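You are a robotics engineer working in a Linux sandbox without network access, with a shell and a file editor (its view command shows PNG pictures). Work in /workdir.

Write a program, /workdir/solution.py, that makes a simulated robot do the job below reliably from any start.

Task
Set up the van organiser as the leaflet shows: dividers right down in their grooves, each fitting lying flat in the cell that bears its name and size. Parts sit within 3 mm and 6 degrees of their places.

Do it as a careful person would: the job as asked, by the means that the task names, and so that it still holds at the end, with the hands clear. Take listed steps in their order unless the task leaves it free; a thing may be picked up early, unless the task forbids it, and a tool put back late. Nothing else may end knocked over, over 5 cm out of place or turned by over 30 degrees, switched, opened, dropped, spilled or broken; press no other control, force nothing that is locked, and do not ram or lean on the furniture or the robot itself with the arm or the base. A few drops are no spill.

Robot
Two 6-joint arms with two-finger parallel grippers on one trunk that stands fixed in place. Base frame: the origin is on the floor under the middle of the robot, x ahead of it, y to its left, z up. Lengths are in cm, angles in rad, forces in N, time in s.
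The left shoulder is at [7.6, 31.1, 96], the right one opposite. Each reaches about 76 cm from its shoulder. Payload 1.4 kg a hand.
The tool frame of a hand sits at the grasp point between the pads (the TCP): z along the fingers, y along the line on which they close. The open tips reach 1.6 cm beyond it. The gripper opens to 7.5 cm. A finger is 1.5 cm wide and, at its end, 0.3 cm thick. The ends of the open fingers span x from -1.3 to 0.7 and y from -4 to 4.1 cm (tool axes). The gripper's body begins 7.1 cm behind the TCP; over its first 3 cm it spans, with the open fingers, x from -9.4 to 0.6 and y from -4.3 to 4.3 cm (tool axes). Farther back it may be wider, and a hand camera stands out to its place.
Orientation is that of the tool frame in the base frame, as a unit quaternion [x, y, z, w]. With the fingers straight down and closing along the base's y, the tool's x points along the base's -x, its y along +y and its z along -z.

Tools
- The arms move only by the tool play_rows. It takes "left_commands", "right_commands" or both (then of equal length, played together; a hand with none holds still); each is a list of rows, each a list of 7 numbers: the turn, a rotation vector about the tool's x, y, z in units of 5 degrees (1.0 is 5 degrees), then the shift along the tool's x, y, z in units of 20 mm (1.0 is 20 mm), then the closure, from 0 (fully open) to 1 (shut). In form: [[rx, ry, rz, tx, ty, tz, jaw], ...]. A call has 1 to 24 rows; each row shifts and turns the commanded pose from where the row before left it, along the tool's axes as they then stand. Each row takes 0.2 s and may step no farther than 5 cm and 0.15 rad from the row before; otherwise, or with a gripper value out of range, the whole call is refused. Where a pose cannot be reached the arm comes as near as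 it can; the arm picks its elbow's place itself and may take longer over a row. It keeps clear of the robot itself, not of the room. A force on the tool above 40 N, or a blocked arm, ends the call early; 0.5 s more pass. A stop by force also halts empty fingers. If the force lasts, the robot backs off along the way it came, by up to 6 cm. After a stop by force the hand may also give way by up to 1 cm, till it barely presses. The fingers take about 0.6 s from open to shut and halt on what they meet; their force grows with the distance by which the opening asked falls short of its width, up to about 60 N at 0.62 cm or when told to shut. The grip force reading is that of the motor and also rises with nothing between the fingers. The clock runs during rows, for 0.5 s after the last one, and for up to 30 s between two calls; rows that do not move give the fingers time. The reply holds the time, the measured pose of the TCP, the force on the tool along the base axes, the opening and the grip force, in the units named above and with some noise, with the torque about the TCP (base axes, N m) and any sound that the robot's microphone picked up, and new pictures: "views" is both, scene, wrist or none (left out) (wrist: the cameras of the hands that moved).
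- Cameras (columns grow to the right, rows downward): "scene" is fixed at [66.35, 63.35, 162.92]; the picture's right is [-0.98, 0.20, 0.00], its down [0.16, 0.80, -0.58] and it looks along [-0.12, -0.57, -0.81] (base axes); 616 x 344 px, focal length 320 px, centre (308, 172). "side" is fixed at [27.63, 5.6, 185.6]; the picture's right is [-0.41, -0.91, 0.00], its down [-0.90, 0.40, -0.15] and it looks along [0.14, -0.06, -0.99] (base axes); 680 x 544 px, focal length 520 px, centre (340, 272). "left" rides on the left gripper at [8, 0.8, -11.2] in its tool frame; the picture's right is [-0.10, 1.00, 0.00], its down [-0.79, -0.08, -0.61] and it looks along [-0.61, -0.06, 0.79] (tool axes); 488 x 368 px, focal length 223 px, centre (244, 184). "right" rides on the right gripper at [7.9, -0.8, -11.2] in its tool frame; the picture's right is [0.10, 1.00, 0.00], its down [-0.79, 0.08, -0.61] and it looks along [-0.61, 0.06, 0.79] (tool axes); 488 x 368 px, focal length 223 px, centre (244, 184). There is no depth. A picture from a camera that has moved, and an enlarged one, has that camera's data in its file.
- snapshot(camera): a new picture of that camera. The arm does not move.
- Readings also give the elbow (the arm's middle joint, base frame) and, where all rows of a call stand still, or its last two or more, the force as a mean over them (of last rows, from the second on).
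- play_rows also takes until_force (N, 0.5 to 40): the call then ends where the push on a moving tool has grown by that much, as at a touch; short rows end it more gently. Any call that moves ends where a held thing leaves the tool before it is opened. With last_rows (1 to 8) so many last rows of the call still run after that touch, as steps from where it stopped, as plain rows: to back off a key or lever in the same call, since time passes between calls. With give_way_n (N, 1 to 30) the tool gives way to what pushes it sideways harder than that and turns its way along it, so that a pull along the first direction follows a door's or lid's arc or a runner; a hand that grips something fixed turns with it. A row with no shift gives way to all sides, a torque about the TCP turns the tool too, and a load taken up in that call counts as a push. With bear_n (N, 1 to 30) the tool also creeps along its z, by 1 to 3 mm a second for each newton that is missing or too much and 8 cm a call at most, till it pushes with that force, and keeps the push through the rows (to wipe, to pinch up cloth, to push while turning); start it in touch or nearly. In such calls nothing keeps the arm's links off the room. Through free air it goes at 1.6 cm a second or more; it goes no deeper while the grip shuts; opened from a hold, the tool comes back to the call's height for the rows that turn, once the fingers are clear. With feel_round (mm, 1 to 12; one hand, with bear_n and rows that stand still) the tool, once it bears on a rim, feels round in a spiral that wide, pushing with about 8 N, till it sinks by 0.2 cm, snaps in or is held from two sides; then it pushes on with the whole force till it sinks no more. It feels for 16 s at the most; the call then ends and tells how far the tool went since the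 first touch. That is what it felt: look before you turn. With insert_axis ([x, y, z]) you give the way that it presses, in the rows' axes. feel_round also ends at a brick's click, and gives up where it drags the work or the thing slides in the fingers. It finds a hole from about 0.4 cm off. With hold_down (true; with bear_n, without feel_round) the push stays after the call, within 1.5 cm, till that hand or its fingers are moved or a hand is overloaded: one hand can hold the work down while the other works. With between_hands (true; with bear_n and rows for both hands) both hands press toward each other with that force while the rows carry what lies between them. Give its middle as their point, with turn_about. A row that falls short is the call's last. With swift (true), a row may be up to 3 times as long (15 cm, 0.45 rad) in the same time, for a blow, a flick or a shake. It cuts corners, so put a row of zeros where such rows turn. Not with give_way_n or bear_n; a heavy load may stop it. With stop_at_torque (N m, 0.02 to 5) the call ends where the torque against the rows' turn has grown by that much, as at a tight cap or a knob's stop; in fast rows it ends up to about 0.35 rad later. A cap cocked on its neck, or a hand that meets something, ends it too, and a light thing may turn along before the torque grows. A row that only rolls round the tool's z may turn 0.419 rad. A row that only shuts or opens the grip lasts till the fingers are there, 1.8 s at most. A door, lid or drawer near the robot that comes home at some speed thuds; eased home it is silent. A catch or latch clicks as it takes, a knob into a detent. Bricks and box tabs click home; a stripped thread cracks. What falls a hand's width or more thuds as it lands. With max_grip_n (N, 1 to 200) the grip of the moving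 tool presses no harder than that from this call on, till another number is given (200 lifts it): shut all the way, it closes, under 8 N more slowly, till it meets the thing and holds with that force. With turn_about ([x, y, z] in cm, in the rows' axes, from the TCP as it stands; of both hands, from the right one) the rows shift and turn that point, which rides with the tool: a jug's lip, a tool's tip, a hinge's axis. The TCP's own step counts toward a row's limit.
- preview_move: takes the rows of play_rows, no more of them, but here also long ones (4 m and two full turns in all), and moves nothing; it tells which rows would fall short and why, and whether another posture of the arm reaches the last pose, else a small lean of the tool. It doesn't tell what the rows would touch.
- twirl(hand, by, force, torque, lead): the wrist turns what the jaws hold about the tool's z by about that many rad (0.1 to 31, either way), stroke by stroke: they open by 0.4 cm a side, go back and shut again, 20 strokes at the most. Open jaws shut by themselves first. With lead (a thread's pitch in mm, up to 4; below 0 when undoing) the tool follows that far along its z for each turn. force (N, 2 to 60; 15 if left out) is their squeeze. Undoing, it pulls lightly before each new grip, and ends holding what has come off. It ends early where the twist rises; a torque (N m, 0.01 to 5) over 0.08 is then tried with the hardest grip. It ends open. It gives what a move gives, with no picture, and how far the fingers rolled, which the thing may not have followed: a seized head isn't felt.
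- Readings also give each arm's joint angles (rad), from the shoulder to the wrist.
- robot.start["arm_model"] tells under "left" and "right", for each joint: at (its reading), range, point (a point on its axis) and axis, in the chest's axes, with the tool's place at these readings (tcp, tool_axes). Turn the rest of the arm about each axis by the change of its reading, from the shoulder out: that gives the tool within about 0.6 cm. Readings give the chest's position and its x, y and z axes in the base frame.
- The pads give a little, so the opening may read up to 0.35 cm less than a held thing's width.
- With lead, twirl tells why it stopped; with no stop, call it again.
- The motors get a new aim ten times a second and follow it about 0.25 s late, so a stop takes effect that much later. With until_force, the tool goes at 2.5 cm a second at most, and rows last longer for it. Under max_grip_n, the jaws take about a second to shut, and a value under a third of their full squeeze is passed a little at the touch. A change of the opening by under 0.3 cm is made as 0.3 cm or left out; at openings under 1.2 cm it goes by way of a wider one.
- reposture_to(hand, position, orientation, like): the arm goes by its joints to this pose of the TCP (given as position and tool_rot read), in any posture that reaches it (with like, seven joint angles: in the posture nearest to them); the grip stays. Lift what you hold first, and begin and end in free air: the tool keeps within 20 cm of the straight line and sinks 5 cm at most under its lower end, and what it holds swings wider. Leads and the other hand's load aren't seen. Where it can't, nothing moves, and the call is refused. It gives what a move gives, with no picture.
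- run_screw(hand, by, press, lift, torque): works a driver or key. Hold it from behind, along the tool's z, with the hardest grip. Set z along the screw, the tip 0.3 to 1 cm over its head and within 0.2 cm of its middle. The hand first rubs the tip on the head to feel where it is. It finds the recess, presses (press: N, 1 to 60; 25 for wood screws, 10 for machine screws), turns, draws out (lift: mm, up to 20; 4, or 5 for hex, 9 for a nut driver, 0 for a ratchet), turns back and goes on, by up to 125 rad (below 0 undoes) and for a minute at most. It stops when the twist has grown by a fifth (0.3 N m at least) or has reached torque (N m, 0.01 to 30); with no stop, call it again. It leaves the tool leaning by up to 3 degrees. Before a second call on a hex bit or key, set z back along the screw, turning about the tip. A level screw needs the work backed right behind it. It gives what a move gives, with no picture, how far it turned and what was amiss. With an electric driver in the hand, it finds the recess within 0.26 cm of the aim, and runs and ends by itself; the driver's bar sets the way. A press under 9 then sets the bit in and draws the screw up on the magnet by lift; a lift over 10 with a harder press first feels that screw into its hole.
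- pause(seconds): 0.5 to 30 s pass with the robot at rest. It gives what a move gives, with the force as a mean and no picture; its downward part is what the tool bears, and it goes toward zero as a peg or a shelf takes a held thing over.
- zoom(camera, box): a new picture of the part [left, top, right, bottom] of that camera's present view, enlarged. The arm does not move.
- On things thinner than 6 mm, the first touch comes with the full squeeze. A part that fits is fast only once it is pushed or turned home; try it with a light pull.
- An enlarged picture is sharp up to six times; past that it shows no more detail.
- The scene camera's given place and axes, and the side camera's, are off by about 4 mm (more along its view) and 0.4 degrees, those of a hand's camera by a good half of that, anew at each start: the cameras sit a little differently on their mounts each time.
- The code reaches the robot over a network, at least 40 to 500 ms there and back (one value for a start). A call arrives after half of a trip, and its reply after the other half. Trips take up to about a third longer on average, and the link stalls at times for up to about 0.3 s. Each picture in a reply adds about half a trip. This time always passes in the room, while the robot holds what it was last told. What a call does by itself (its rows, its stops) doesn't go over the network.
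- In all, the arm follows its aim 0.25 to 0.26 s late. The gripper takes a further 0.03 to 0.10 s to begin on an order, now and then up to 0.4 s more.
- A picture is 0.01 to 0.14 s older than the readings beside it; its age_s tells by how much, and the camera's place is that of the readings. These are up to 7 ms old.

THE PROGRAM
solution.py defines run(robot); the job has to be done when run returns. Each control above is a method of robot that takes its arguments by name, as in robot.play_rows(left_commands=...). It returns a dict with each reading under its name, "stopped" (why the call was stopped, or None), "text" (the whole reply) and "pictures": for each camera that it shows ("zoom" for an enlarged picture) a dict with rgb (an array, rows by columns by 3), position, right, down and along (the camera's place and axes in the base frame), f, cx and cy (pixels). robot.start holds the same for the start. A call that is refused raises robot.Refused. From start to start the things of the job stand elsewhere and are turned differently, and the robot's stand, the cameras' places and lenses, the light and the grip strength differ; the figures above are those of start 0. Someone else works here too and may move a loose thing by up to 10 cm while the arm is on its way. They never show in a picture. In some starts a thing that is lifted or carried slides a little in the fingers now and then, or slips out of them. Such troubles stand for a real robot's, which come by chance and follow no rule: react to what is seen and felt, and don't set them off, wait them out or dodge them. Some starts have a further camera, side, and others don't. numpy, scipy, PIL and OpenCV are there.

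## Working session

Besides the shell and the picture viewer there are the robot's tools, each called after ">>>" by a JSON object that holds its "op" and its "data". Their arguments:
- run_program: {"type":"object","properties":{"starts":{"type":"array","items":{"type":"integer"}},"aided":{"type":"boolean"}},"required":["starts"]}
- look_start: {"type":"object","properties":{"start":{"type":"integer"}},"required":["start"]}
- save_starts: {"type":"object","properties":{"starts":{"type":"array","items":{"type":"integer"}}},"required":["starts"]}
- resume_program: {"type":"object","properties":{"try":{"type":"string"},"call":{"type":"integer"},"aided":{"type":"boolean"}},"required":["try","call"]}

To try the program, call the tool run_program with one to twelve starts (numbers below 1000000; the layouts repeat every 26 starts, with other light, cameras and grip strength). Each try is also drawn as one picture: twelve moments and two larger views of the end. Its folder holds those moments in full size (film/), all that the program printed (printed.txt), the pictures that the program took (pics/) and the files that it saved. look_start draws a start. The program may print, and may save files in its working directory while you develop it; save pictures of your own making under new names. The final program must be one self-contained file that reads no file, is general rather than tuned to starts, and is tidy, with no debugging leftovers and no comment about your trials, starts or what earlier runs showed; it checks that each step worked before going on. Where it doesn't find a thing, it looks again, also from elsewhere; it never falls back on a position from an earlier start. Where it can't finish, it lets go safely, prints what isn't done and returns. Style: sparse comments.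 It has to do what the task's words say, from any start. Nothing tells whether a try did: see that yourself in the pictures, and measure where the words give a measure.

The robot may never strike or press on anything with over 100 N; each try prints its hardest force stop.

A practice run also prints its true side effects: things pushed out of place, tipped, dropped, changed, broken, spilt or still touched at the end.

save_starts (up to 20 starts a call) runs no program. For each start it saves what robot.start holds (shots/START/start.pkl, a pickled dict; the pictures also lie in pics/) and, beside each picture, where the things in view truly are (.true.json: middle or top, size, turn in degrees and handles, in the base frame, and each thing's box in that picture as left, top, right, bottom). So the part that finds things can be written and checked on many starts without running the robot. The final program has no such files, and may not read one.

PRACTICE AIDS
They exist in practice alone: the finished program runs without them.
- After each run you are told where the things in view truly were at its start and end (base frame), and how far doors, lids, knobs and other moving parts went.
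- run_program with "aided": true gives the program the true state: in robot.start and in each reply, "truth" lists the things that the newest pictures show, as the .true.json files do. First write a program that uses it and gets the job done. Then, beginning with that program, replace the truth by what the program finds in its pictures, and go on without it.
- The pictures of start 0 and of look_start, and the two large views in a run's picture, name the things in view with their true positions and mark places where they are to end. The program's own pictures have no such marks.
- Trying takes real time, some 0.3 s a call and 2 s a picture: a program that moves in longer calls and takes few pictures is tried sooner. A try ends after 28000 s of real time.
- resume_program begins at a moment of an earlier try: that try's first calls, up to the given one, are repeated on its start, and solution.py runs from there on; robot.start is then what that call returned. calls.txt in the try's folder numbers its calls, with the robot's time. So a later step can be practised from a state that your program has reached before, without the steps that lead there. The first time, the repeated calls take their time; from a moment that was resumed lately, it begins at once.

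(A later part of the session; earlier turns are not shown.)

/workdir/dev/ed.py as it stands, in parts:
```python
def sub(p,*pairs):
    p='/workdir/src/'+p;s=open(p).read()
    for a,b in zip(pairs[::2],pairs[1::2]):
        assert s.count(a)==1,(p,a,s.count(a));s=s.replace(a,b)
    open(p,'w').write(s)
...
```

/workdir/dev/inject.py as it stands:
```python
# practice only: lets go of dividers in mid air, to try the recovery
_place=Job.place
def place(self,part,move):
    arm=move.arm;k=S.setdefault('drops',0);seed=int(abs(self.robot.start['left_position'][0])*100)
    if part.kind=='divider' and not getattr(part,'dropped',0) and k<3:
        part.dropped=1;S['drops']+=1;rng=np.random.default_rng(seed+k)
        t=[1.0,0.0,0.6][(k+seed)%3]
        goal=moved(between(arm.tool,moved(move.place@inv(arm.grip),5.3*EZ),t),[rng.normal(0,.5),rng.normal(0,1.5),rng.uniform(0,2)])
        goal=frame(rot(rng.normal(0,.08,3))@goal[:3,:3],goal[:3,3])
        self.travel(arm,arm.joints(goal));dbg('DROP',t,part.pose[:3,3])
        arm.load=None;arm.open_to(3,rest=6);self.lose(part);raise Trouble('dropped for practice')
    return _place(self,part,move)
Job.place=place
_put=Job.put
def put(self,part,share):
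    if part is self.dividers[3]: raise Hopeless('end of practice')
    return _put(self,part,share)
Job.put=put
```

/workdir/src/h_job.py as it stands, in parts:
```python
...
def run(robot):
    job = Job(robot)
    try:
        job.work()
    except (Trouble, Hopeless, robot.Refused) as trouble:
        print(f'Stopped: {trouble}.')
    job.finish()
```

```bash
cd /workdir; cat src/g_look.py; cat dev/build.py; cat src/dbgtool.py
```

```text
from e_find import *  #DEV
from f_plan import *  #DEV

# ---------------------------------------------------------------- getting about and looking

class Bench:
    """The two arms, what they have seen and how they get about."""

    def __init__(self, robot):
        self.robot, self.rng = robot, np.random.default_rng(0)
        pictures = robot.start['pictures']
        tray = rough_tray([View(p, camera_pose(p)) for name, p in pictures.items() if name in ('scene', 'side')], WORK_AREA)
        self.arms = [Arm(robot, name, inv(tray)) for name in ('left', 'right')]
        self.dividers = [Divider(groove(row, y)) for row, ys in GROOVES.items() for y in ys]
        self.fittings = [Fitting(kind, size) for size in (22, 15) for kind in CELLS]
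        self.parts = self.dividers + self.fittings
        self.fixed = [Solid.upright(box) for box in (BOARD, TABLE, NEIGHBOURS, *RAILS, *CHOCKS)]
        self.tray, self.tray_lost, self.slide = np.eye(4), False, np.zeros(3)
        self.unseen = [Solid.upright([[-22, -56, 0], [24, 50, 5]])]
        self.leaflet = [Solid.upright([[18, -40, 0], [45, 40, 30]])]
        self.trunk = [Solid.upright(TRUNK).placed(inv(tray))]
        self.busy = None

    @property
    def clock(self):
        return max(arm.reply['clock'] for arm in self.arms)

    def other(self, arm):
        return self.arms[arm is self.arms[0]]

    @staticmethod
    def shapes(parts, but=None):
        return [s for p in parts if p is not but and p.pose is not None for s in p.solids(p.pose)]

    def solids(self, but=None):
        return self.fixed + self.leaflet + [wall.placed(self.tray) for wall in TRAY] + self.shapes(self.parts, but)

    def obstacles(self, arm):
        unseen = self.unseen * any(part.pose is None for part in self.parts)
        return self.solids(arm.load) + self.other(arm).solids() + self.trunk + unseen

    def in_tray(self, pose):
        return pose is not None and (np.abs((inv(self.tray) @ pose)[:2, 3]) < (HALF_X, HALF_Y)).all()

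    def shift_tray(self, tray):
        for part in self.parts:
            if self.in_tray(part.pose):
                part.pose = tray @ inv(self.tray) @ part.pose
        self.tray = tray
        for arm in self.arms:
            arm.carry()

    def park(self, arm):
        goal = inverse(frame(DOWN, (23, 48 * arm.side, 100)), arm.side)
        if np.abs(goal - arm.q).max() > 0.1:
            self.travel(arm, goal)

    def use(self, arm):
        if not self.other(arm).load:
            self.park(self.other(arm))
        self.busy = arm

    def correct(self, part, pose):
        part.pose = pose
        for arm in self.arms:
            if arm.load is part:
                arm.grip = inv(arm.tool) @ pose

    def travel(self, arm, goal):
        for q in route(arm, goal, self.obstacles(arm)):
            arm.swing(q)

    def sight(self, arm, picture):
        """The camera's pose on the tray, from the picture, or None if the tray isn't seen well enough."""
        back, sure = inv(self.tray), len(arm.model.sights) >= 4
        guess = back @ arm.tool @ arm.model.mount
        solids = [solid.placed(back) for solid in self.shapes(self.parts) + self.other(arm).solids()]
        dump('look', arm.name, arm.q, arm.lean, arm.width, picture, solids, guess, arm.reply.get('truth'), self.slide, arm.model.base0, arm.model.mount0, bool(arm.load))  #DBG
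        fit = best_tray_fit(View(picture, guess, arm.model.mount, arm.width), solids, self.rng, self.tray_lost or not sure)
        lifted = sure and np.abs(apply(guess @ inv(fit.pose), WALLS[:, 0])[:, 2]).max() > 1.5
        seen = fit.good and not lifted and (fit.firm or (sure and not self.tray_lost))
        self.tray_lost = not seen and (self.tray_lost or (sure and (fit.missing or (lifted and fit.firm))))
        dbg('      look', arm.name, 'no tray' if not seen else ((fit.pose @ inv(guess) @ back @ arm.tool)[:3, 3] - (back @ arm.tool)[:3, 3]) * 10, np.array(fit[2:]), 'MISSING' * int(self.tray_lost))  #DBG
        return fit if seen else None

    def learn(self, arm, fit):
        """Shares the error of the camera's expected pose between the arm's model and the tray's place."""
        G = untwist(inv(fit.pose) @ twist(np.eye(6)[[0, 1, 5]] * 1e-4) @ fit.pose).T * 1e4
        miss = untwist(inv(self.tray @ fit.pose) @ arm.tool @ arm.model.mount)
        wide, doubt = np.diag([2, 2, 0.1]) ** 2, np.diag([0.15] * 3 + [0.004] * 3) ** 2
        x, y, yaw = wide @ G.T @ np.linalg.solve(fit.covariance + doubt + G @ wide @ G.T, miss)
        if self.slide.any() and (np.hypot(x, y) > 0.6 or abs(yaw) > 0.025):
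            dbg('SHOVED', x, y, yaw, fit.firm)  #DBG
            if not fit.firm:
                return
            self.shift_tray(self.tray @ flat(x, y, 0, yaw))
        G = G * self.slide
        x, y, yaw = self.slide * (G.T @ arm.model.learn(arm.q, arm.lean, self.tray @ fit.pose, fit.covariance + G @ G.T))
        self.shift_tray(self.tray @ flat(x, y, 0, yaw))

    def look(self, arm, guide=True):
        """A picture from the hand. Only a guide corrects what is known; else the picture is posed by the tray."""
        arm.send([], 1, views='wrist')
        picture = arm.reply['pictures'][arm.name]
        fit = self.sight(arm, picture)
        if fit and guide:
            self.learn(arm, fit)
        pose = self.tray @ fit.pose if fit and not guide else arm.tool @ arm.model.mount
        view = View(picture, pose, arm.model.mount, arm.width, self.tray)
        view.screens = self.other(arm).solids()
        view.picture = picture; view.truth = arm.reply.get('truth'); view.width = arm.width; watch_truth(view.truth)  #DBG
        return view

    def find_tray(self, arms):
        """If the tray is no longer where it was, looks for it from high up."""
        views = []
        for y in (0, 0, 14, -14):
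            if self.tray_lost:
                arm = self.aim(arms, apply(self.tray, y * EY[None])[0], (37, 33, 29), [view.eye for view in views])
                views += [self.look(arm)] if arm else []
                if arm and self.tray_lost:
                    self.shift_tray(rough_tray(views, np.zeros(3)))
                    self.look(arm)
                dbg('FIND TRAY', self.tray[:3, 3], self.tray_lost)  #DBG
        if self.tray_lost:
            raise Hopeless('the tray was not found')

    def look_closely(self, arm, part, guide=True):
        """An enlarged picture of where the part is thought to be."""
        view = self.look(arm, guide)
        if self.tray_lost:
            raise Trouble('the tray has moved')
        uv = view.project(np.vstack([s.outline() for s in part.solids(part.pose)]))
        low, high = np.clip([uv.min(0), uv.max(0)], 0, view.size)
        margin = 1.3 * view.f / norm(part.pose[:3, 3] - view.eye)
        half = view.size * np.clip((((high - low) / 2 + margin) / view.size).max(), 1 / 12, 1 / 2)
        middle = np.clip((low + high) / 2, half, view.size - half)
        reply = self.robot.zoom(camera=arm.name, box=[int(round(v)) for v in np.r_[middle - half, middle + half]])
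        close = View(reply['pictures']['zoom'], view.pose, view.mount, arm.width, self.tray)
        close.screens = view.screens
        close.picture = reply['pictures']['zoom']; close.truth = view.truth; close.width = arm.width  #DBG
        return close

    def aim(self, arms, point, distances, unlike=(), side=EZ):
        """Brings the camera of the first of the arms that can to look at a point. Returns that arm, or None."""
        for arm, distance in itertools.product(arms, distances):
            q = viewpoint(arm, point, distance, self.obstacles(arm), unlike, side)
            if q is not None:
                with contextlib.suppress(Trouble):
                    self.use(arm)
                    arm.closure = 1.0
                    self.travel(arm, q)
                    return arm
        return None

    def nearest(self, point):
        return sorted(self.arms, key=lambda arm: norm(arm.shoulder - point) - 8 * (arm is self.busy))

    def calibrate(self, arm):
        """Looks at the tray from several sides till the arm's model is good."""
        eyes = []
        for x, y, distance in ((-3, 3, 33), (-4, 8, 26), (0, -2, 28), (-5, 9, 22), (2, 6, 24), (-4, 2, 22), (0, 0, 32),
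                               (-5, 12, 30), (-5, -4, 30), (0, 8, 28)):
            if len(arm.model.sights) < 6 and self.aim([arm], np.array([x, y * arm.side, 0.0]), [distance], eyes):
                eyes.append(self.look(arm).eye)
        if len(arm.model.sights) < 4:
            raise Hopeless('the tray was not found')

    def sweep(self, arm, earlier=()):
        """Pictures of this arm's half of the bench."""
        spots = (-13, 10), (-11, 35), (12, 36), (13, 22), (-2, 46), (15, 0)
        eyes = [view.eye for view in earlier]
        return [self.look(arm) for x, y in spots if self.aim([arm], np.array([x, y * arm.side, 0.0]), [31], eyes)]

    def survey(self):
        views = []
        for arm in self.arms[::-1]:
            self.calibrate(arm)
            views += self.sweep(arm)
        self.slide = np.array([0.1, 0.1, 0.005])
        foot = find_leaflet(views)
        if foot is not None:
            self.leaflet = leaflet_solids(foot)
        for divider, y in zip(self.dividers, RACK_Y):
            divider.pose = flat(RACK_X, y, Divider.HALF[2])
        for part, pose in find_fittings(self.fittings, views, self.solids()).items():
            part.pose = pose

    def inspect(self, part):
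        """Takes a close look at a part and corrects its pose; False if it isn't about there."""
        pose, share = (self.inspect_divider if part.kind == 'divider' else self.inspect_fitting)(part)
        if share < part.PROOF:
            self.lose(part)
        else:
            self.correct(part, part.upright(pose))
        return part.pose is not None

    def view_of(self, part, side=EZ):
        """A list with a close view of the part, from elsewhere than the last ones; empty if none can be had."""
        middle = apply(part.pose, part.middle[None])[0]
        arm = self.aim([arm for arm in self.nearest(middle) if not arm.load], middle, (22, 19, 27, 33), part.eyes[-2:], side)
        views = [self.look_closely(arm, part)] if arm else []
        part.eyes += [view.eye for view in views]
        return views

    def inspect_fitting(self, part):
        best = part.pose, 0.0
        for _ in range(3):
            for view in self.view_of(part) if best[1] < 0.78 else ():
                fit = refine(part, part.pose, view, self.solids(part), self.tray)
                note('inspect', view, part, *fit, self.solids(part))  #DBG
                best = best_fit([best, fit])
                part.pose = best[0] if best[1] > part.PROOF else part.pose
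        return best

    def inspect_divider(self, part):
        """Seen from both sides. A divider that is about in a groove and about down is right in it."""
        views = [view for way in (0.6, -0.6) for view in self.view_of(part, unit(EZ + way * part.pose[:3, 1] * [1, 1, 0]))]
        for view in views * int(self.in_tray(part.pose)):
            view.pose = self.tray @ inv(view.tray) @ view.pose
        others, seats = self.solids(part), self.tray @ SEATS
        pose, share = best_fit(fit_part(part, part.pose, views, others, s + YELLOW[:5], TOPPLED) for s in ([], ROUGH))
        for view in views: note('inspect', view, part, pose, share, others)  #DBG
        if abs(pose[2, 2]) < 0.9 and not bevels_below(pose, views):
            pose = pose @ frame(rot(EX * np.pi))
        seated = (np.abs(untwist(inv(seats) @ pose)) < (0.8, 0.4, 0.25, 0.2, 0.05, 0.1)).all(1)
        return seats[seated.argmax()] if seated.any() else pose, share

    @staticmethod
    def lose(part):
        part.pose, part.last = None, part.pose[:3, 3] * [1, 1, 0]

    def search(self, part):
        """Looks for a part, first round where it last was and then all over the bench, twice."""
        views = []
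        for wide in (False, True, True)[part.last is None:]:
            if wide:
                for arm in self.nearest(np.zeros(3)):
                    views += self.sweep(arm, views)
            else:
                for out in radial(np.arange(5) * 2 * np.pi / 5)[0]:
                    eyes = [view.eye for view in views]
                    arm = self.aim(self.nearest(part.last), part.last + 3 * out, (30, 25, 35), eyes, unit(EZ + 0.5 * out))
                    views += [self.look(arm)] if arm else []
            dump('search', [(v.picture, v.pose, v.mount, v.width, v.tray) for v in views], views[-1].truth, part.name, [(p.name, p.pose) for p in self.parts], self.tray, self.leaflet)  #DBG
            if part.kind == 'divider':
                part.pose = find_stray(part, views, self.leaflet + self.shapes(self.dividers), self.solids(), self.rng)
            else:
                self.match_fittings(views)
            if part.pose is not None and self.inspect(part):
                return True
        return False

    def match_fittings(self, views):
        """Gives up the fittings whose places show empty, and finds all that are missing, large ones first."""
        for part in self.fittings:
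            if part.pose is not None:
                share, weight = cover(part, part.pose, views, self.solids(part))
                dbg('    cover', part.name, share, weight)  #DBG
                if weight > 0.5 and share < -0.1:
                    self.lose(part)
        for part in sorted(self.fittings, key=area, reverse=True):
            if part.pose is None:
                alike = self.fixed[2:3] + self.leaflet + self.shapes(self.fittings)
                part.pose = find_stray(part, views, alike, self.solids(), self.rng)
import sys,re
if len(sys.argv)>1 and sys.argv[1]=='dev':
    open('/workdir/solution.py','w').write("import sys; sys.path[:0]=['/workdir/src','/workdir/dev']\nfrom wrap import *\n");sys.exit()
out=''
for m in 'a_base b_things c_arm d_view e_find f_plan g_look h_job'.split():
    lines=[l for l in open(f'/workdir/src/{m}.py').read().split('\n') if not l.rstrip().endswith(('#DEV','#DBG'))]
    out+='\n'.join(lines).strip('\n')+'\n\n\n'
out=re.sub(r'\n{4,}','\n\n\n',out).rstrip('\n')+'\n'
dest=sys.argv[1] if len(sys.argv)>1 else '/workdir/solution.py'
open(dest,'w').write(out)
compile(out,dest,'exec');print(len(out.split('\n')),'lines')
import pickle, numpy as np, builtins
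from PIL import Image
np.set_printoptions(precision=2,suppress=True,linewidth=200)
_f=None
def dbg(*a):
    global _f
    if _f is None: _f=open('log.txt','a')
    print(*[round(float(x),3) if isinstance(x,(float,np.floating)) else x for x in a],file=_f,flush=True)
def dump(*a):
    with open('dump.pkl','ab') as f: pickle.dump(a,f)
def loads(run):
    out=[]
    with open(f'/workdir/runs/{run}/dump.pkl','rb') as f:
        while True:
            try: out.append(pickle.load(f))
            except EOFError: return out
builtins.dbg=dbg;builtins.dump=dump
```

```bash
cd /workdir; cp -r src /tmp/src_ctx6; cat dev/ed.py; python3 - <<'E'
import sys; sys.path.insert(0,'/workdir/dev')
from ed import *
sub('h_job.py',"""    except (Trouble, Hopeless, robot.Refused) as trouble:
        print(f'Stopped: {trouble}.')
""","""    except Exception as trouble:
        import traceback; dbg('CRASH', traceback.format_exc())  #DBG
        print(f'Stopped: {trouble}.')
""")
E
tail -12 src/h_job.py; python3 dev/build.py /tmp/sol.py; python3 dev/build.py dev
```

```text
def sub(p,*pairs):
    p='/workdir/src/'+p;s=open(p).read()
    for a,b in zip(pairs[::2],pairs[1::2]):
        assert s.count(a)==1,(p,a,s.count(a));s=s.replace(a,b)
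    open(p,'w').write(s)
def cut(p,a,b,new):
    p='/workdir/src/'+p;s=open(p).read();i=s.index(a);j=s.index(b,i+1) if b else len(s)
    open(p,'w').write(s[:i]+new+s[j:])
        left = [part.name for part in self.parts if not self.in_place(part)]
        print('Not in place: ' + ', '.join(left) if left else 'All dividers and fittings are in place.')


def run(robot):
    job = Job(robot)
    try:
        job.work()
    except Exception as trouble:
        import traceback; dbg('CRASH', traceback.format_exc())  #DBG
        print(f'Stopped: {trouble}.')
    job.finish()
2051 lines
```

>>> {"op": "run_program", "data": {"starts": [6,3,8,1], "aided": true}}

```text
start 6: the program ran to its end; ended at 1403 s after 678 calls; force stops 1, the hardest at 40 N; side effects: none; picture: runs/020_start6/film.png
truly, at the start (base frame, cm): large cross middle [30.1, -19.1, 74.5], turned -117.0 degrees; yellow divider middle [37.8, 47.0, 75.0], turned -90.0 degrees; large tee middle [44.1, -34.6, 74.5], turned -173.0 degrees; yellow divider middle [37.8, 43.6, 75.0], turned -90.0 degrees; large elbow middle [58.1, 42.4, 74.5], turned 105.0 degrees; yellow divider middle [37.8, 40.2, 75.0], turned -90.0 degrees; large coupling middle [35.2, -33.7, 74.5], turned -149.0 degrees; small coupling middle [64.5, 33.5, 73.0], turned -82.0 degrees; yellow divider middle [37.8, 36.8, 75.0], turned -90.0 degrees; small elbow middle [58.6, -16.9, 74.2], turned -72.0 degrees; yellow divider middle [37.8, 33.4, 75.0], turned -90.0 degrees; small tee middle [58.6, -30.2, 74.2], turned 158.0 degrees; yellow divider middle [37.8, 30.0, 75.0], turned -90.0 degrees; small cross middle [45.9, -17.8, 74.2], turned -94.0 degrees; van organiser middle [46.3, 7.0, 75.2], turned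 -90.0 degrees; organiser kit board middle [45.3, 7.0, 73.2], turned -90.0 degrees
truly, at the end (base frame, cm): large cross middle [30.1, -19.1, 74.5], turned -117.0 degrees; yellow divider middle [37.8, 47.0, 75.0], turned -90.0 degrees; large tee middle [44.1, -34.6, 74.5], turned -173.0 degrees; yellow divider middle [37.8, 43.6, 75.0], turned -90.0 degrees; large elbow middle [58.1, 42.4, 74.5], turned 105.0 degrees; yellow divider middle [37.8, 40.2, 75.0], turned -90.0 degrees; large coupling middle [35.2, -33.7, 74.5], turned -149.0 degrees; small coupling middle [64.5, 33.5, 73.0], turned -82.0 degrees; yellow divider middle [49.6, 10.8, 75.4], turned -92.0 degrees; small elbow middle [58.6, -16.9, 74.2], turned -72.0 degrees; yellow divider middle [49.2, 1.8, 75.4], turned 88.0 degrees; small tee middle [58.6, -30.2, 74.2], turned 158.0 degrees; yellow divider middle [40.3, -17.3, 74.7], turned 177.0 degrees; small cross middle [45.9, -17.8, 74.2], turned -93.0 degrees; blue thermometer middle [54.8, 57.4, 74.3], turned -90.0 degrees; red thermometer middle [54.8, 64.6, 74.3], turned -90.0 degrees
Stopped: end of practice.
Not in place: divider, divider, divider, divider, cross 22, tee 22, elbow 22, coupling 22, cross 15, tee 15, elbow 15, coupling 15

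start 3: the program ran to its end; ended at 1621 s after 542 calls; force stops 0; side effects: none; picture: runs/020_start3/film.png
truly, at the start (base frame, cm): large cross middle [38.4, -38.2, 74.5], turned -66.0 degrees; yellow divider middle [42.8, 42.0, 75.0], turned -90.0 degrees; large tee middle [51.5, -33.4, 74.5], turned 67.0 degrees; yellow divider middle [42.8, 38.6, 75.0], turned -90.0 degrees; large elbow middle [64.3, 30.8, 74.5], turned 112.0 degrees; yellow divider middle [42.8, 35.2, 75.0], turned -90.0 degrees; large coupling middle [35.7, -10.1, 74.5], turned 140.0 degrees; small coupling middle [63.1, 23.9, 74.2], turned 173.0 degrees; yellow divider middle [42.8, 31.8, 75.0], turned -90.0 degrees; small elbow middle [68.6, -25.1, 73.1], turned -32.0 degrees; yellow divider middle [42.8, 28.4, 75.0], turned -90.0 degrees; small tee middle [65.8, -35.7, 74.2], turned 140.0 degrees; yellow divider middle [42.8, 25.0, 75.0], turned -90.0 degrees; small cross middle [39.3, -22.6, 74.2], turned 110.0 degrees; blue thermometer middle [59.8, 52.4, 74.3], turned -90.0 degrees; red thermometer middle [59.8, 59.6, 74.3], turned -90.0 degrees
truly, at the end (base frame, cm): large cross middle [38.4, -38.2, 74.5], turned -66.0 degrees; yellow divider middle [42.8, 42.0, 75.0], turned -90.0 degrees; large tee middle [51.5, -33.4, 74.5], turned 67.0 degrees; yellow divider middle [42.8, 38.6, 75.0], turned -90.0 degrees; large elbow middle [64.3, 30.8, 74.5], turned 112.0 degrees; yellow divider middle [42.8, 35.2, 75.0], turned -90.0 degrees; large coupling middle [35.7, -10.1, 74.5], turned 140.0 degrees; small coupling middle [63.1, 23.9, 74.2], turned 173.0 degrees; yellow divider middle [44.9, 14.6, 73.7], turned -23.0 degrees; small elbow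 middle [68.6, -25.1, 73.1], turned -32.0 degrees; yellow divider middle [41.7, 27.3, 74.3], turned -90.0 degrees; small tee middle [65.8, -35.6, 74.2], turned 139.0 degrees; yellow divider middle [56.4, -12.0, 74.9], turned 1.0 degrees; small cross middle [39.3, -22.6, 74.2], turned 110.0 degrees; blue thermometer middle [59.8, 52.4, 74.3], turned -90.0 degrees
Stopped: it is taking too long.
Not in place: divider, divider, divider, divider, divider, divider, cross 22, tee 22, elbow 22, coupling 22, cross 15, tee 15, elbow 15, coupling 15

start 8: the program ran to its end; ended at 1678 s after 779 calls; force stops 0; side effects: none; picture: runs/020_start8/film.png
truly, at the start (base frame, cm): large cross middle [34.5, -30.0, 74.5], turned 179.0 degrees; yellow divider middle [42.8, 27.0, 75.0], turned -90.0 degrees; large tee middle [47.2, -51.8, 74.5], turned -128.0 degrees; yellow divider middle [42.8, 23.6, 75.0], turned -90.0 degrees; large elbow middle [59.7, 10.5, 74.5], turned 37.0 degrees; yellow divider middle [42.8, 20.2, 75.0], turned -90.0 degrees; large coupling middle [39.3, -55.9, 74.2], turned 98.0 degrees; small coupling middle [72.3, 17.5, 73.0], turned -127.0 degrees; yellow divider middle [42.8, 16.8, 75.0], turned -90.0 degrees; small elbow middle [69.6, -44.9, 73.0], turned 1.0 degrees; yellow divider middle [42.8, 13.4, 75.0], turned -90.0 degrees; small tee middle [60.8, -49.5, 74.2], turned -82.0 degrees; yellow divider middle [42.8, 10.0, 75.0], turned -90.0 degrees; small cross middle [35.8, -44.0, 74.2], turned 144.0 degrees; blue thermometer middle [59.8, 37.4, 74.3], turned -90.0 degrees; red thermometer middle [59.8, 44.6, 74.3], turned -90.0 degrees
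truly, at the end (base frame, cm): large cross middle [34.5, -30.0, 74.5], turned 179.0 degrees; yellow divider middle [42.8, 27.0, 75.0], turned -90.0 degrees; large tee middle [47.2, -51.8, 74.5], turned -128.0 degrees; yellow divider middle [42.8, 23.6, 75.0], turned -90.0 degrees; large elbow middle [59.7, 10.5, 74.5], turned 37.0 degrees; yellow divider middle [42.8, 20.2, 75.0], turned -90.0 degrees; large coupling middle [42.6, -35.1, 74.5], turned -165.0 degrees; small coupling middle [72.3, 17.5, 73.0], turned -127.0 degrees; yellow divider middle [56.3, -7.0, 75.6], turned -90.0 degrees; small elbow middle [69.6, -44.9, 73.0], turned 1.0 degrees; yellow divider middle [56.2, -16.0, 75.4], turned -90.0 degrees; small tee middle [60.8, -49.5, 74.2], turned -82.0 degrees; yellow divider middle [57.4, -7.7, 73.7], turned 161.0 degrees; small cross middle [35.8, -44.0, 74.2], turned 144.0 degrees; blue valve cap middle [58.3, 51.5, 73.5], turned -90.0 degrees
Stopped: it is taking too long.
Not in place: divider, divider, divider, divider, cross 22, tee 22, elbow 22, coupling 22, cross 15, tee 15, elbow 15, coupling 15

start 1: the program ran to its end; ended at 1348 s after 611 calls; force stops 0; side effects: none; picture: runs/020_start1/film.png
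truly, at the start (base frame, cm): large cross middle [39.9, -28.0, 74.5], turned 166.0 degrees; yellow divider middle [47.8, 37.0, 75.0], turned -90.0 degrees; large tee middle [52.2, -47.8, 73.8], turned -141.0 degrees; yellow divider middle [47.8, 33.6, 75.0], turned -90.0 degrees; large elbow middle [72.8, 27.5, 73.9], turned -173.0 degrees; yellow divider middle [47.8, 30.2, 75.0], turned -90.0 degrees; large coupling middle [38.1, -20.0, 74.1], turned -174.0 degrees; small coupling middle [62.0, 20.6, 74.2], turned 126.0 degrees; yellow divider middle [47.8, 26.8, 75.0], turned -90.0 degrees; small elbow middle [69.6, -29.7, 74.2], turned 169.0 degrees; yellow divider middle [47.8, 23.4, 75.0], turned -90.0 degrees; small tee middle [64.1, -38.0, 74.2], turned -170.0 degrees; yellow divider middle [47.8, 20.0, 75.0], turned -90.0 degrees; small cross middle [54.2, -30.5, 74.2], turned -171.0 degrees; blue thermometer middle [64.8, 47.4, 74.3], turned -90.0 degrees; red thermometer middle [64.8, 54.6, 74.3], turned -90.0 degrees
truly, at the end (base frame, cm): large cross middle [39.9, -28.0, 74.5], turned 166.0 degrees; yellow divider middle [47.8, 37.0, 75.0], turned -90.0 degrees; large tee middle [52.2, -47.8, 73.8], turned -141.0 degrees; yellow divider middle [47.8, 33.6, 75.0], turned -90.0 degrees; large elbow middle [72.8, 27.5, 73.9], turned -173.0 degrees; yellow divider middle [47.8, 30.2, 75.0], turned -90.0 degrees; large coupling middle [46.7, -34.8, 74.5], turned 120.0 degrees; small coupling middle [62.0, 20.6, 74.2], turned 126.0 degrees; yellow divider middle [52.2, 9.8, 73.7], turned -31.0 degrees; small elbow middle [69.6, -29.7, 74.2], turned 169.0 degrees; yellow divider middle [61.4, -6.0, 75.4], turned -90.0 degrees; small tee middle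 [64.1, -38.0, 74.2], turned -170.0 degrees; yellow divider middle [61.3, -15.0, 75.4], turned 90.0 degrees; small cross middle [54.2, -30.5, 74.2], turned -171.0 degrees
Stopped: end of practice.
Not in place: divider, divider, divider, divider, cross 22, tee 22, elbow 22, coupling 22, cross 15, tee 15, elbow 15, coupling 15
```

```bash
cd /workdir; for k in 6 1; do echo == $k; grep -n "^PUT\|TROUBLE\|DONE\|MOVED\|STOP\|LOST\|ROUND\|FIND\|MISSING\|REFUS\|SHOVED\|TIGHT\|DROP\|CRASH\|shut\|pressed" runs/020_start$k/log.txt | cut -c1-220; done
```

```text
== 6
41:ROUND
46:PUT divider left 0.3 from [-8.5 23.1  1.8] to [  5.  -12.    2.2] w 0.2 z [ 0.5   0.   -0.87] 205.0
52:    shut 0.15 0.2 [-0.3 -0.2 -0.   0.  -0.1  0.2]
53:DROP 0.6 [-0.1   1.79  7.9 ]
54:TROUBLE divider dropped for practice
109:DONE divider 1 475.1
114:PUT divider left 0.1 from [-8.5 26.4  1.9] to [ 5.  -3.   2.2] w 0.2 z [ 0.31 -0.   -0.95] 486.2
120:    shut 0.15 0.2 [-0.4  0.1 -0.6  0.1 -0.1  0.2]
121:DROP 1.0 [ 4.81 -1.27  8.96]
122:TROUBLE divider dropped for practice
177:PUT hold out left 1.053 [-3.12  0.75  3.01] [-0.29  0.28  0.91] 3.6 [2.   1.65 0.  ] [ 0. -1. -0.]
183:    pressed [ 0.9  1.3  6.9 -0.3  0.1  0. ] [0.7, 0.6, 4.9]
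184:STOP left stopped in row 1 (left hand): the force on the tool passed its limit at 40 N (the readings are from after the stop); the commanded pose is now the measured one "clock: 777.1\nleft_position: [40.84, 7.41, 76
185:TROUBLE divider the arm was stopped
191:PUT hold out right 1.053 [-2.81 -1.02  3.07] [-0.36  0.02  0.93] 3.6 [2.   1.65 0.  ] [ 0. -1. -0.]
196:TROUBLE divider the hand met something
202:PUT hold out right 3.187 [-2.82 -1.06  3.12] [-0.37 -0.05  0.93] 3.6 [2.41 1.76 0.  ] [-0.26 -0.97 -0.  ]
205:TROUBLE divider the divider has gone
211:PUT hold out left 3.191 [-2.81 -1.04  3.04] [-0.37 -0.02  0.93] 3.6 [2.41 1.76 0.  ] [-0.26 -0.97 -0.  ]
216:TROUBLE divider the divider has gone
222:PUT hold out right 1.057 [-2.85 -1.04  3.03] [ 0.37  0.06 -0.93] 3.6 [ 2.   -1.65  0.  ] [ 0.  1. -0.]
225:TROUBLE divider the hand met something
231:PUT hold out left 3.681 [-3.06 -1.06  2.94] [-0.37 -0.01  0.93] 3.6 [1.45 1.77 0.  ] [ 0.34 -0.94 -0.  ]
237:    pressed [-4.7 -0.7  5.4  0.2 -0.3 -0.1] [-10.0, 3.7, 2.6]
238:    shut 3.53 3.6 [-5.8 -1.4  5.7  0.3 -0.6  0. ]
244:TROUBLE divider the divider has slid in the fingers
263:PUT hold out left 4.213 [ 5.04 -0.94  2.29] [-0.36 -0.01 -0.93] 3.6 [-2.92 -1.72  0.  ] [ 0.57  0.82 -0.  ]
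269:    pressed [ 6.5  1.   9.7 -0.4  0.3  0.2] [14.6, -8.9, -3.1]
270:    shut 3.5 3.6 [ 6.3  0.6  9.3 -0.3  0.3  0.2]
276:PUT divider right 0.7 from [ -7.9 -21.3  12.7] to [ 5.3 -3.2  2.2] w 0.2 z [ 0.2   0.5  -0.85] 1100.1
282:    shut 0.19 0.2 [ 3.  -2.  -0.6  0.2  0.6  0.2]
289:TROUBLE placing divider the hand met something
291:SHOVED -0.758 -0.69 -0.012 True
292:MOVED van organiser [ 0.2 -0.2  2. ] -> [-0.5 -0.9  2. ] 0 -90.0
298:TROUBLE placing divider the hand met something
300:SHOVED -0.683 -0.606 -0.014 True
301:MOVED van organiser [-0.5 -0.9  2. ] -> [-1.3 -1.5  2. ] 0 -91.0
312:MOVED van organiser [-1.3 -1.5  2. ] -> [-1.7 -1.8  2. ] 0 -92.0
316:TROUBLE placing divider the divider is not in its groove
328:MOVED van organiser [-1.7 -1.8  2. ] -> [-2. -2.  2.] 0 -92.0
336:DONE divider 8 1260.2
341:PUT divider left 0.1 from [-8.5 29.9  1.9] to [3.3 3.8 2.2] w 0.2 z [ 0.17 -0.   -0.98] 1270.9
347:    shut 0.15 0.2 [ 0.5  0.1 -0.5  0.  -0.   0.3]
348:DROP 0.0 [-9.43 30.33  9.2 ]
349:TROUBLE divider dropped for practice
363:PUT divider left 1.1 from [-7.5 30.   1.8] to [3.3 3.8 2.2] w 0.2 z [ 0.66 -0.13 -0.74] 1325.0
369:    shut 0.15 0.2 [-1.4 -0.3  0.2 -0.  -0.8  0.1]
388:DONE divider 2 1396.0
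389:CRASH Traceback (most recent call last):
== 1
39:PUT coupling 22 right 2.9 from [-18.3 -17.1   0.8] to [ -9.5 -32.    1.3] w 2.596 z [ 0.21  0.06 -0.97] 190.8
45:    shut 2.5 2.596 [-1.2  0.3 -0.5 -0.1 -0.2  0.1]
53:ROUND
58:PUT divider left 1.3 from [-8.6 23.   1.8] to [-5.1  9.   2.2] w 0.2 z [ 0.31 -0.   -0.95] 252.3
64:    shut 0.16 0.2 [ 1.1 -0.   1.6  0.1  0.1  0.1]
65:DROP 1.0 [-5.47  6.84  8.35]
66:TROUBLE divider dropped for practice
122:PUT hold out left 4.116 [-5.98  8.64  2.49] [ 0.42 -0.01  0.91] 3.6 [2.92 1.72 0.  ] [-0.57 -0.82 -0.  ]
128:    pressed [ 4.5  0.4  6.8  0.2 -0.  -0.1] [14.3, -7.1, -2.6]
129:    shut 3.51 3.6 [ 4.3  0.5  6.5  0.2 -0.1 -0.1]
135:PUT divider right 0.5 from [ -4.9 -19.6  13.7] to [  5.  -12.    2.2] w 0.2 z [ 0.37  0.23 -0.9 ] 578.5
141:    shut 0.16 0.2 [-0.2  0.2 -0.9  0.  -0.   0.1]
160:DONE divider 2 675.6
165:PUT divider left 1.7 from [-8.5 26.4  1.8] to [ 5.  -3.   2.2] w 0.2 z [ 0.72 -0.   -0.7 ] 693.0
171:    shut 0.16 0.2 [-1.4  0.1  0.4  0.1 -0.3 -0.1]
172:DROP 0.0 [-7.86 26.24  7.48]
173:TROUBLE divider dropped for practice
187:PUT divider left 2.0 from [-8.3 25.7  1.7] to [-5.1  9.   2.2] w 0.2 z [ 0.17 -0.13 -0.98] 774.5
193:    shut 0.16 0.2 [ 0.5  4.4  0.3 -0.2 -0.  -0.2]
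212:PUT divider right 0.3 from [-5.1  9.   2.2] to [ 5.  -3.   2.2] w 0.2 z [ 0.56  0.   -0.83] 849.4
218:    shut 0.16 0.2 [ 1.  -0.4  0.8  0.2 -0.1 -0.1]
238:DONE divider 3 931.5
243:PUT divider left 0.4 from [-8.6 29.8  1.9] to [5.  6.  2.2] w 0.2 z [ 0.61  0.   -0.79] 945.9
249:    shut 0.16 0.2 [-0.2  0.1 -0.1  0.  -0.1 -0.1]
250:DROP 0.6 [-1.58 14.97  7.55]
251:TROUBLE divider dropped for practice
265:PUT divider right 0.5 from [-4.7 13.   2.2] to [5.  6.  2.2] w 0.2 z [ 0.42  0.53 -0.73] 1026.6
268:TROUBLE divider the divider has gone
273:PUT divider left 0.9 from [-4.8 13.1  2.5] to [5.  6.  2.2] w 0.2 z [-0.21 -0.58 -0.78] 1077.4
276:TROUBLE divider the divider has gone
295:      look left no tray [ 66 122 109 209] MISSING
296:      look left no tray [0 0 0 0] MISSING
297:      look left no tray [ 78  87 187 199] MISSING
298:      look left no tray [0 0 0 0] MISSING
315:PUT hold out left 0.636 [-3.64 13.67  2.23] [ 0.59 -0.34  0.74] 0.2 [-1.45  0.   -2.05] [-0.34  0.    0.94]
321:    shut 0.0 0.2 [ 0.2  1.5 -1.  -0.6  0.4  0.6]
322:TROUBLE divider the divider was missed
328:TROUBLE divider the hands cannot get at the divider
334:TROUBLE divider the hands cannot get at the divider
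340:TROUBLE divider the hands cannot get at the divider
346:TROUBLE divider the hands cannot get at the divider
352:DONE divider 8 1340.7
353:CRASH Traceback (most recent call last):
```

```bash
cd /workdir; for k in 3 8; do echo == $k; grep -n "^PUT\|TROUBLE\|DONE\|MOVED\|STOP\|LOST\|ROUND\|FIND\|MISSING\|REFUS\|SHOVED\|TIGHT\|DROP\|CRASH\|shut\|pressed" runs/020_start$k/log.txt | cut -c1-220; done
```

```text
== 3
39:ROUND
44:PUT divider left 0.8 from [-8.4 23.1  1.8] to [  5.1 -12.    2.2] w 0.2 z [ 0.67 -0.   -0.74] 242.2
50:    shut 0.13 0.2 [ 0.5  0.1 -0.4  0.1 -0.2  0.1]
51:DROP 1.0 [  6.06 -11.42   8.07]
52:TROUBLE divider dropped for practice
76:SHOVED 0.876 -0.18 -0.001 False
87:PUT divider right 0.1 from [  4.9 -12.7   2.9] to [  5.  -12.    2.2] w 0.2 z [ 0.37 -0.13 -0.92] 460.7
90:TROUBLE divider the divider has gone
95:PUT divider left 1.4 from [  5.2 -12.6   3.2] to [  5.1 -12.    2.2] w 0.2 z [ 0.86 -0.27 -0.45] 497.6
100:TROUBLE divider the divider has gone
105:PUT divider right 2.0 from [  5.5 -12.5   2.5] to [  5.1 -12.    2.2] w 0.2 z [ 0.85 -0.21 -0.49] 552.7
111:    shut 0.0 0.2 [-2.7  0.   0.2  0.  -1.   0.3]
112:TROUBLE divider the divider was missed
170:DONE divider 4 915.5
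175:PUT divider left 0.2 from [-8.5 26.5  1.9] to [ 5.  -2.9  2.2] w 0.2 z [ 0.5  -0.   -0.87] 941.2
181:    shut 0.13 0.2 [ 0.8  0.3  0.3 -0.   0.1 -0. ]
182:DROP 0.0 [-9.08 24.78  8.83]
183:TROUBLE divider dropped for practice
198:PUT hold out left 2.315 [-9.39 25.75  0.53] [-0.   -0.83  0.55] 0.2 [-4.83  0.   -1.83] [ 0.77 -0.    0.64]
201:TROUBLE divider the divider has gone
207:PUT hold out left 5.926 [-9.43 25.68  0.86] [-0.   -0.79  0.61] 0.2 [-4.63  0.   -2.03] [ 0.64 -0.    0.77]
210:TROUBLE divider the divider has gone
216:TROUBLE divider the hands cannot get at the divider
222:TROUBLE divider the hands cannot get at the divider
228:TROUBLE divider the hands cannot get at the divider
234:TROUBLE divider the hands cannot get at the divider
240:TROUBLE divider the hands cannot get at the divider
246:DONE divider 8 1167.1
251:PUT divider left 0.1 from [-8.5 30.   1.8] to [5.  6.1 2.2] w 0.2 z [ 0.31 -0.   -0.95] 1187.3
257:    shut 0.13 0.2 [0.8 0.3 1.3 0.1 0.1 0.2]
258:DROP 0.6 [-0.81 14.51  9.34]
259:TROUBLE divider dropped for practice
295:PUT hold out left 0.748 [-5.9  11.74  1.88] [ 0.77 -0.14  0.62] 0.2 [ 2.55  0.   -2.05] [-0.34  0.    0.94]
301:    shut 0.0 0.2 [ 0.7  1.2 -0.8 -1.   1.   0.7]
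302:TROUBLE divider the divider was missed
322:PUT hold out left 1.585 [  5.62 -13.83   1.3 ] [ 0.23  0.56 -0.8 ] 0.2 [ 3.23  0.   -1.58] [-0.77  0.    0.64]
325:TROUBLE divider the divider has gone
331:PUT hold out left 5.32 [  5.47 -13.76   1.06] [ 0.31  0.51 -0.8 ] 0.2 [ 3.03  0.   -1.78] [-0.64  0.    0.77]
334:TROUBLE divider the divider has gone
340:TROUBLE divider the hands cannot get at the divider
341:CRASH Traceback (most recent call last):
== 8
41:PUT coupling 22 right 2.9 from [-12.  -43.    1.2] to [ -8.5 -22.    1.3] w 2.596 z [ 0.01  0.16 -0.99] 175.8
47:    shut 2.47 2.596 [ 0.5  0.  -0.2  0.3 -0.4 -0.2]
55:ROUND
60:PUT divider right 0.2 from [-8.6 23.1  1.8] to [  5.  -11.9   2.2] w 0.2 z [ 0.37  0.   -0.93] 245.4
66:    shut 0.15 0.2 [ 0.4 -0.6 -0.9 -0.4  0.2  0.1]
67:DROP 0.6 [-0.01  4.37  6.94]
68:TROUBLE divider dropped for practice
104:TROUBLE divider the hands cannot get at the divider
110:TROUBLE divider the hands cannot get at the divider
130:TROUBLE divider the hands cannot get at the divider
150:TROUBLE divider the hands cannot get at the divider
170:TROUBLE divider the hands cannot get at the divider
211:TROUBLE divider the hands cannot get at the divider
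231:TROUBLE divider the hands cannot get at the divider
251:DONE divider 8 904.3
256:PUT divider right 0.3 from [-8.5 26.5  1.9] to [ 5.  -2.9  2.2] w 0.2 z [ 0.56  0.   -0.83] 918.4
262:    shut 0.15 0.2 [-0.5 -0.  -1.  -0.1 -0.4  0.1]
263:DROP 1.0 [ 4.84 -5.18  8.75]
264:TROUBLE divider dropped for practice
279:PUT hold out right 3.804 [ 4.11 -2.97  2.48] [0.41 0.   0.91] 3.6 [3.3  1.75 0.  ] [-0.5  -0.87 -0.  ]
282:TROUBLE divider the hand met something
288:PUT hold out right 6.997 [ 4.12 -2.97  2.46] [ 0.41 -0.03  0.91] 3.6 [2.92 1.72 0.  ] [-0.57 -0.82 -0.  ]
294:    pressed [ 1.7 -0.5  3.6  0.   0.  -0. ] [14.8, 3.9, -2.6]
295:    shut 3.5 3.6 [ 3.4 -0.8  5.3  0.2 -0.2  0.2]
301:PUT divider left 32.0 from [-2.8 21.6 11.3] to [-5.   9.   2.2] w 0.2 z [ 0.39  0.04 -0.92] 1073.5
307:    shut 0.15 0.2 [ 0.9  0.3  1.3  0.1 -0.4  0.2]
326:PUT divider right 0.2 from [-5.1  9.   2.2] to [ 5.  -3.   2.2] w 0.2 z [ 0.31  0.   -0.95] 1156.5
332:    shut 0.15 0.2 [-0.2  0.7 -0.3  0.1  0.2 -0. ]
352:DONE divider 4 1230.0
357:PUT divider right 0.6 from [-8.5 29.9  1.9] to [4.9 6.1 2.2] w 0.2 z [ 0.67  0.   -0.75] 1249.7
363:    shut 0.15 0.2 [-0.5  0.9 -0.6 -0.2 -0.2  0.1]
364:DROP 0.0 [-8.4  27.56  6.51]
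365:TROUBLE divider dropped for practice
400:PUT hold out right 0.783 [-10.08  29.33   0.63] [ 0.   -0.88  0.48] 0.2 [-5.1   0.   -1.35] [ 0.94 -0.    0.34]
401:STOP right None "clock: 1441.8\nleft_position: [23.08, 48.02, 100.27]\nleft_tool_rot: [0.0, 1.0, 0.002, 0.005]\nleft_wrist_force: [5.6, 2.4, 2.1]\nleft_torque: [0.16, -0.02, -0.09]\nleft_gripper_width: 0.0\nleft_grip
404:TROUBLE divider the divider has gone
410:PUT hold out left 1.188 [-9.94 29.36  0.65] [ 0.   -0.88  0.48] 0.2 [-4.83  0.   -1.83] [ 0.77 -0.    0.64]
413:TROUBLE divider the divider has gone
419:PUT divider left 3.4 from [-9.9 29.3  0.7] to [-5.1  9.   2.2] w 0.2 z [ 0.24 -0.47 -0.85] 1493.8
424:TROUBLE divider the divider has gone
429:PUT divider left 2.5 from [-9.7 29.2  1.4] to [4.9 6.  2.2] w 0.2 z [ 0.66 -0.3  -0.69] 1517.0
434:TROUBLE divider the divider has gone
439:PUT divider left 7.0 from [-9.5 29.4  0.6] to [-5.2  9.1  2.2] w 0.2 z [ 0.37 -0.39 -0.84] 1544.2
444:TROUBLE divider the divider has gone
449:PUT divider left 8.0 from [-9.3 29.2  1.4] to [4.9 6.  2.2] w 0.2 z [ 0.61 -0.31 -0.73] 1566.3
455:    shut 0.15 0.2 [-8.6 -9.4  0.3  2.8 -1.5 -0.6]
459:STOP left None "clock: 1605.6\nleft_position: [54.46, -6.47, 82.77]\nleft_tool_rot: [0.025, 0.948, -0.022, 0.316]\nleft_wrist_force: [-2.7, 2.6, 0.0]\nleft_torque: [-0.07, 0.09, -0.03]\nleft_gripper_width: 0.15\nleft
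460:TROUBLE placing divider the arm was stopped
464:STOP left None "clock: 1614.1\nleft_position: [54.42, -6.17, 82.76]\nleft_tool_rot: [0.023, 0.951, -0.019, 0.306]\nleft_wrist_force: [-11.0, 9.5, -0.4]\nleft_torque: [0.0, -0.12, -0.05]\nleft_gripper_width: 0.15\nlef
465:REFUSED it found no way there; nothing moved
466:TROUBLE placing divider the arm was stopped
473:TROUBLE placing divider the hand met something
474:STOP left None "clock: 1631.0\nleft_position: [53.16, -5.97, 82.43]\nleft_tool_rot: [0.025, 0.949, -0.012, 0.313]\nleft_wrist_force: [-12.6, 13.6, 0.2]\nleft_torque: [0.02, -0.17, -0.04]\nleft_gripper_width: 0.15\nle
489:CRASH Traceback (most recent call last):
```

```bash
cd /workdir; mv dev/inject.py dev/inject_off.py; for d in runs/0*; do [ -f $d/log.txt ] && echo $d div $(grep -c "^PUT divider" $d/log.txt) fit $(grep "^PUT" $d/log.txt | grep -vc "divider\|hold out") lost $(grep -c "^LOST\|slipped" $d/log.txt) slid $(grep -c "slid" $d/log.txt); done; du -sh runs; df -h /workdir | tail -1
```

```text
runs/009_start6 div 0 fit 0 lost 0 slid 0
runs/010_start6 div 0 fit 0 lost 0 slid 0
runs/011_start0 div 0 fit 0 lost 0 slid 0
runs/011_start12 div 0 fit 0 lost 0 slid 0
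runs/011_start2 div 0 fit 0 lost 0 slid 0
runs/011_start25 div 0 fit 0 lost 0 slid 0
runs/011_start4 div 0 fit 0 lost 0 slid 0
runs/011_start9 div 0 fit 0 lost 0 slid 0
runs/012_start4 div 9 fit 12 lost 0 slid 0
runs/012_start9 div 9 fit 10 lost 0 slid 0
runs/014_start4 div 7 fit 12 lost 0 slid 0
runs/014_start9 div 7 fit 11 lost 0 slid 0
runs/015_start4 div 1 fit 0 lost 0 slid 0
runs/015_start9 div 0 fit 1 lost 0 slid 0
runs/016_start4 div 12 fit 21 lost 5 slid 1
runs/016_start9 div 17 fit 15 lost 0 slid 1
runs/017_start9 div 0 fit 0 lost 0 slid 0
runs/018_start3 div 7 fit 26 lost 0 slid 0
runs/018_start7 div 9 fit 17 lost 0 slid 0
runs/019_start1 div 4 fit 1 lost 0 slid 0
runs/019_start22 div 6 fit 11 lost 0 slid 1
runs/019_start4 div 7 fit 13 lost 0 slid 0
runs/019_start8 div 4 fit 1 lost 0 slid 1
runs/020_start1 div 8 fit 1 lost 0 slid 0
runs/020_start3 div 6 fit 0 lost 0 slid 0
runs/020_start6 div 5 fit 0 lost 0 slid 1
runs/020_start8 div 9 fit 1 lost 0 slid 0
5.7G	runs
/dev/vda        252G  7.5G   74G  10% /
```

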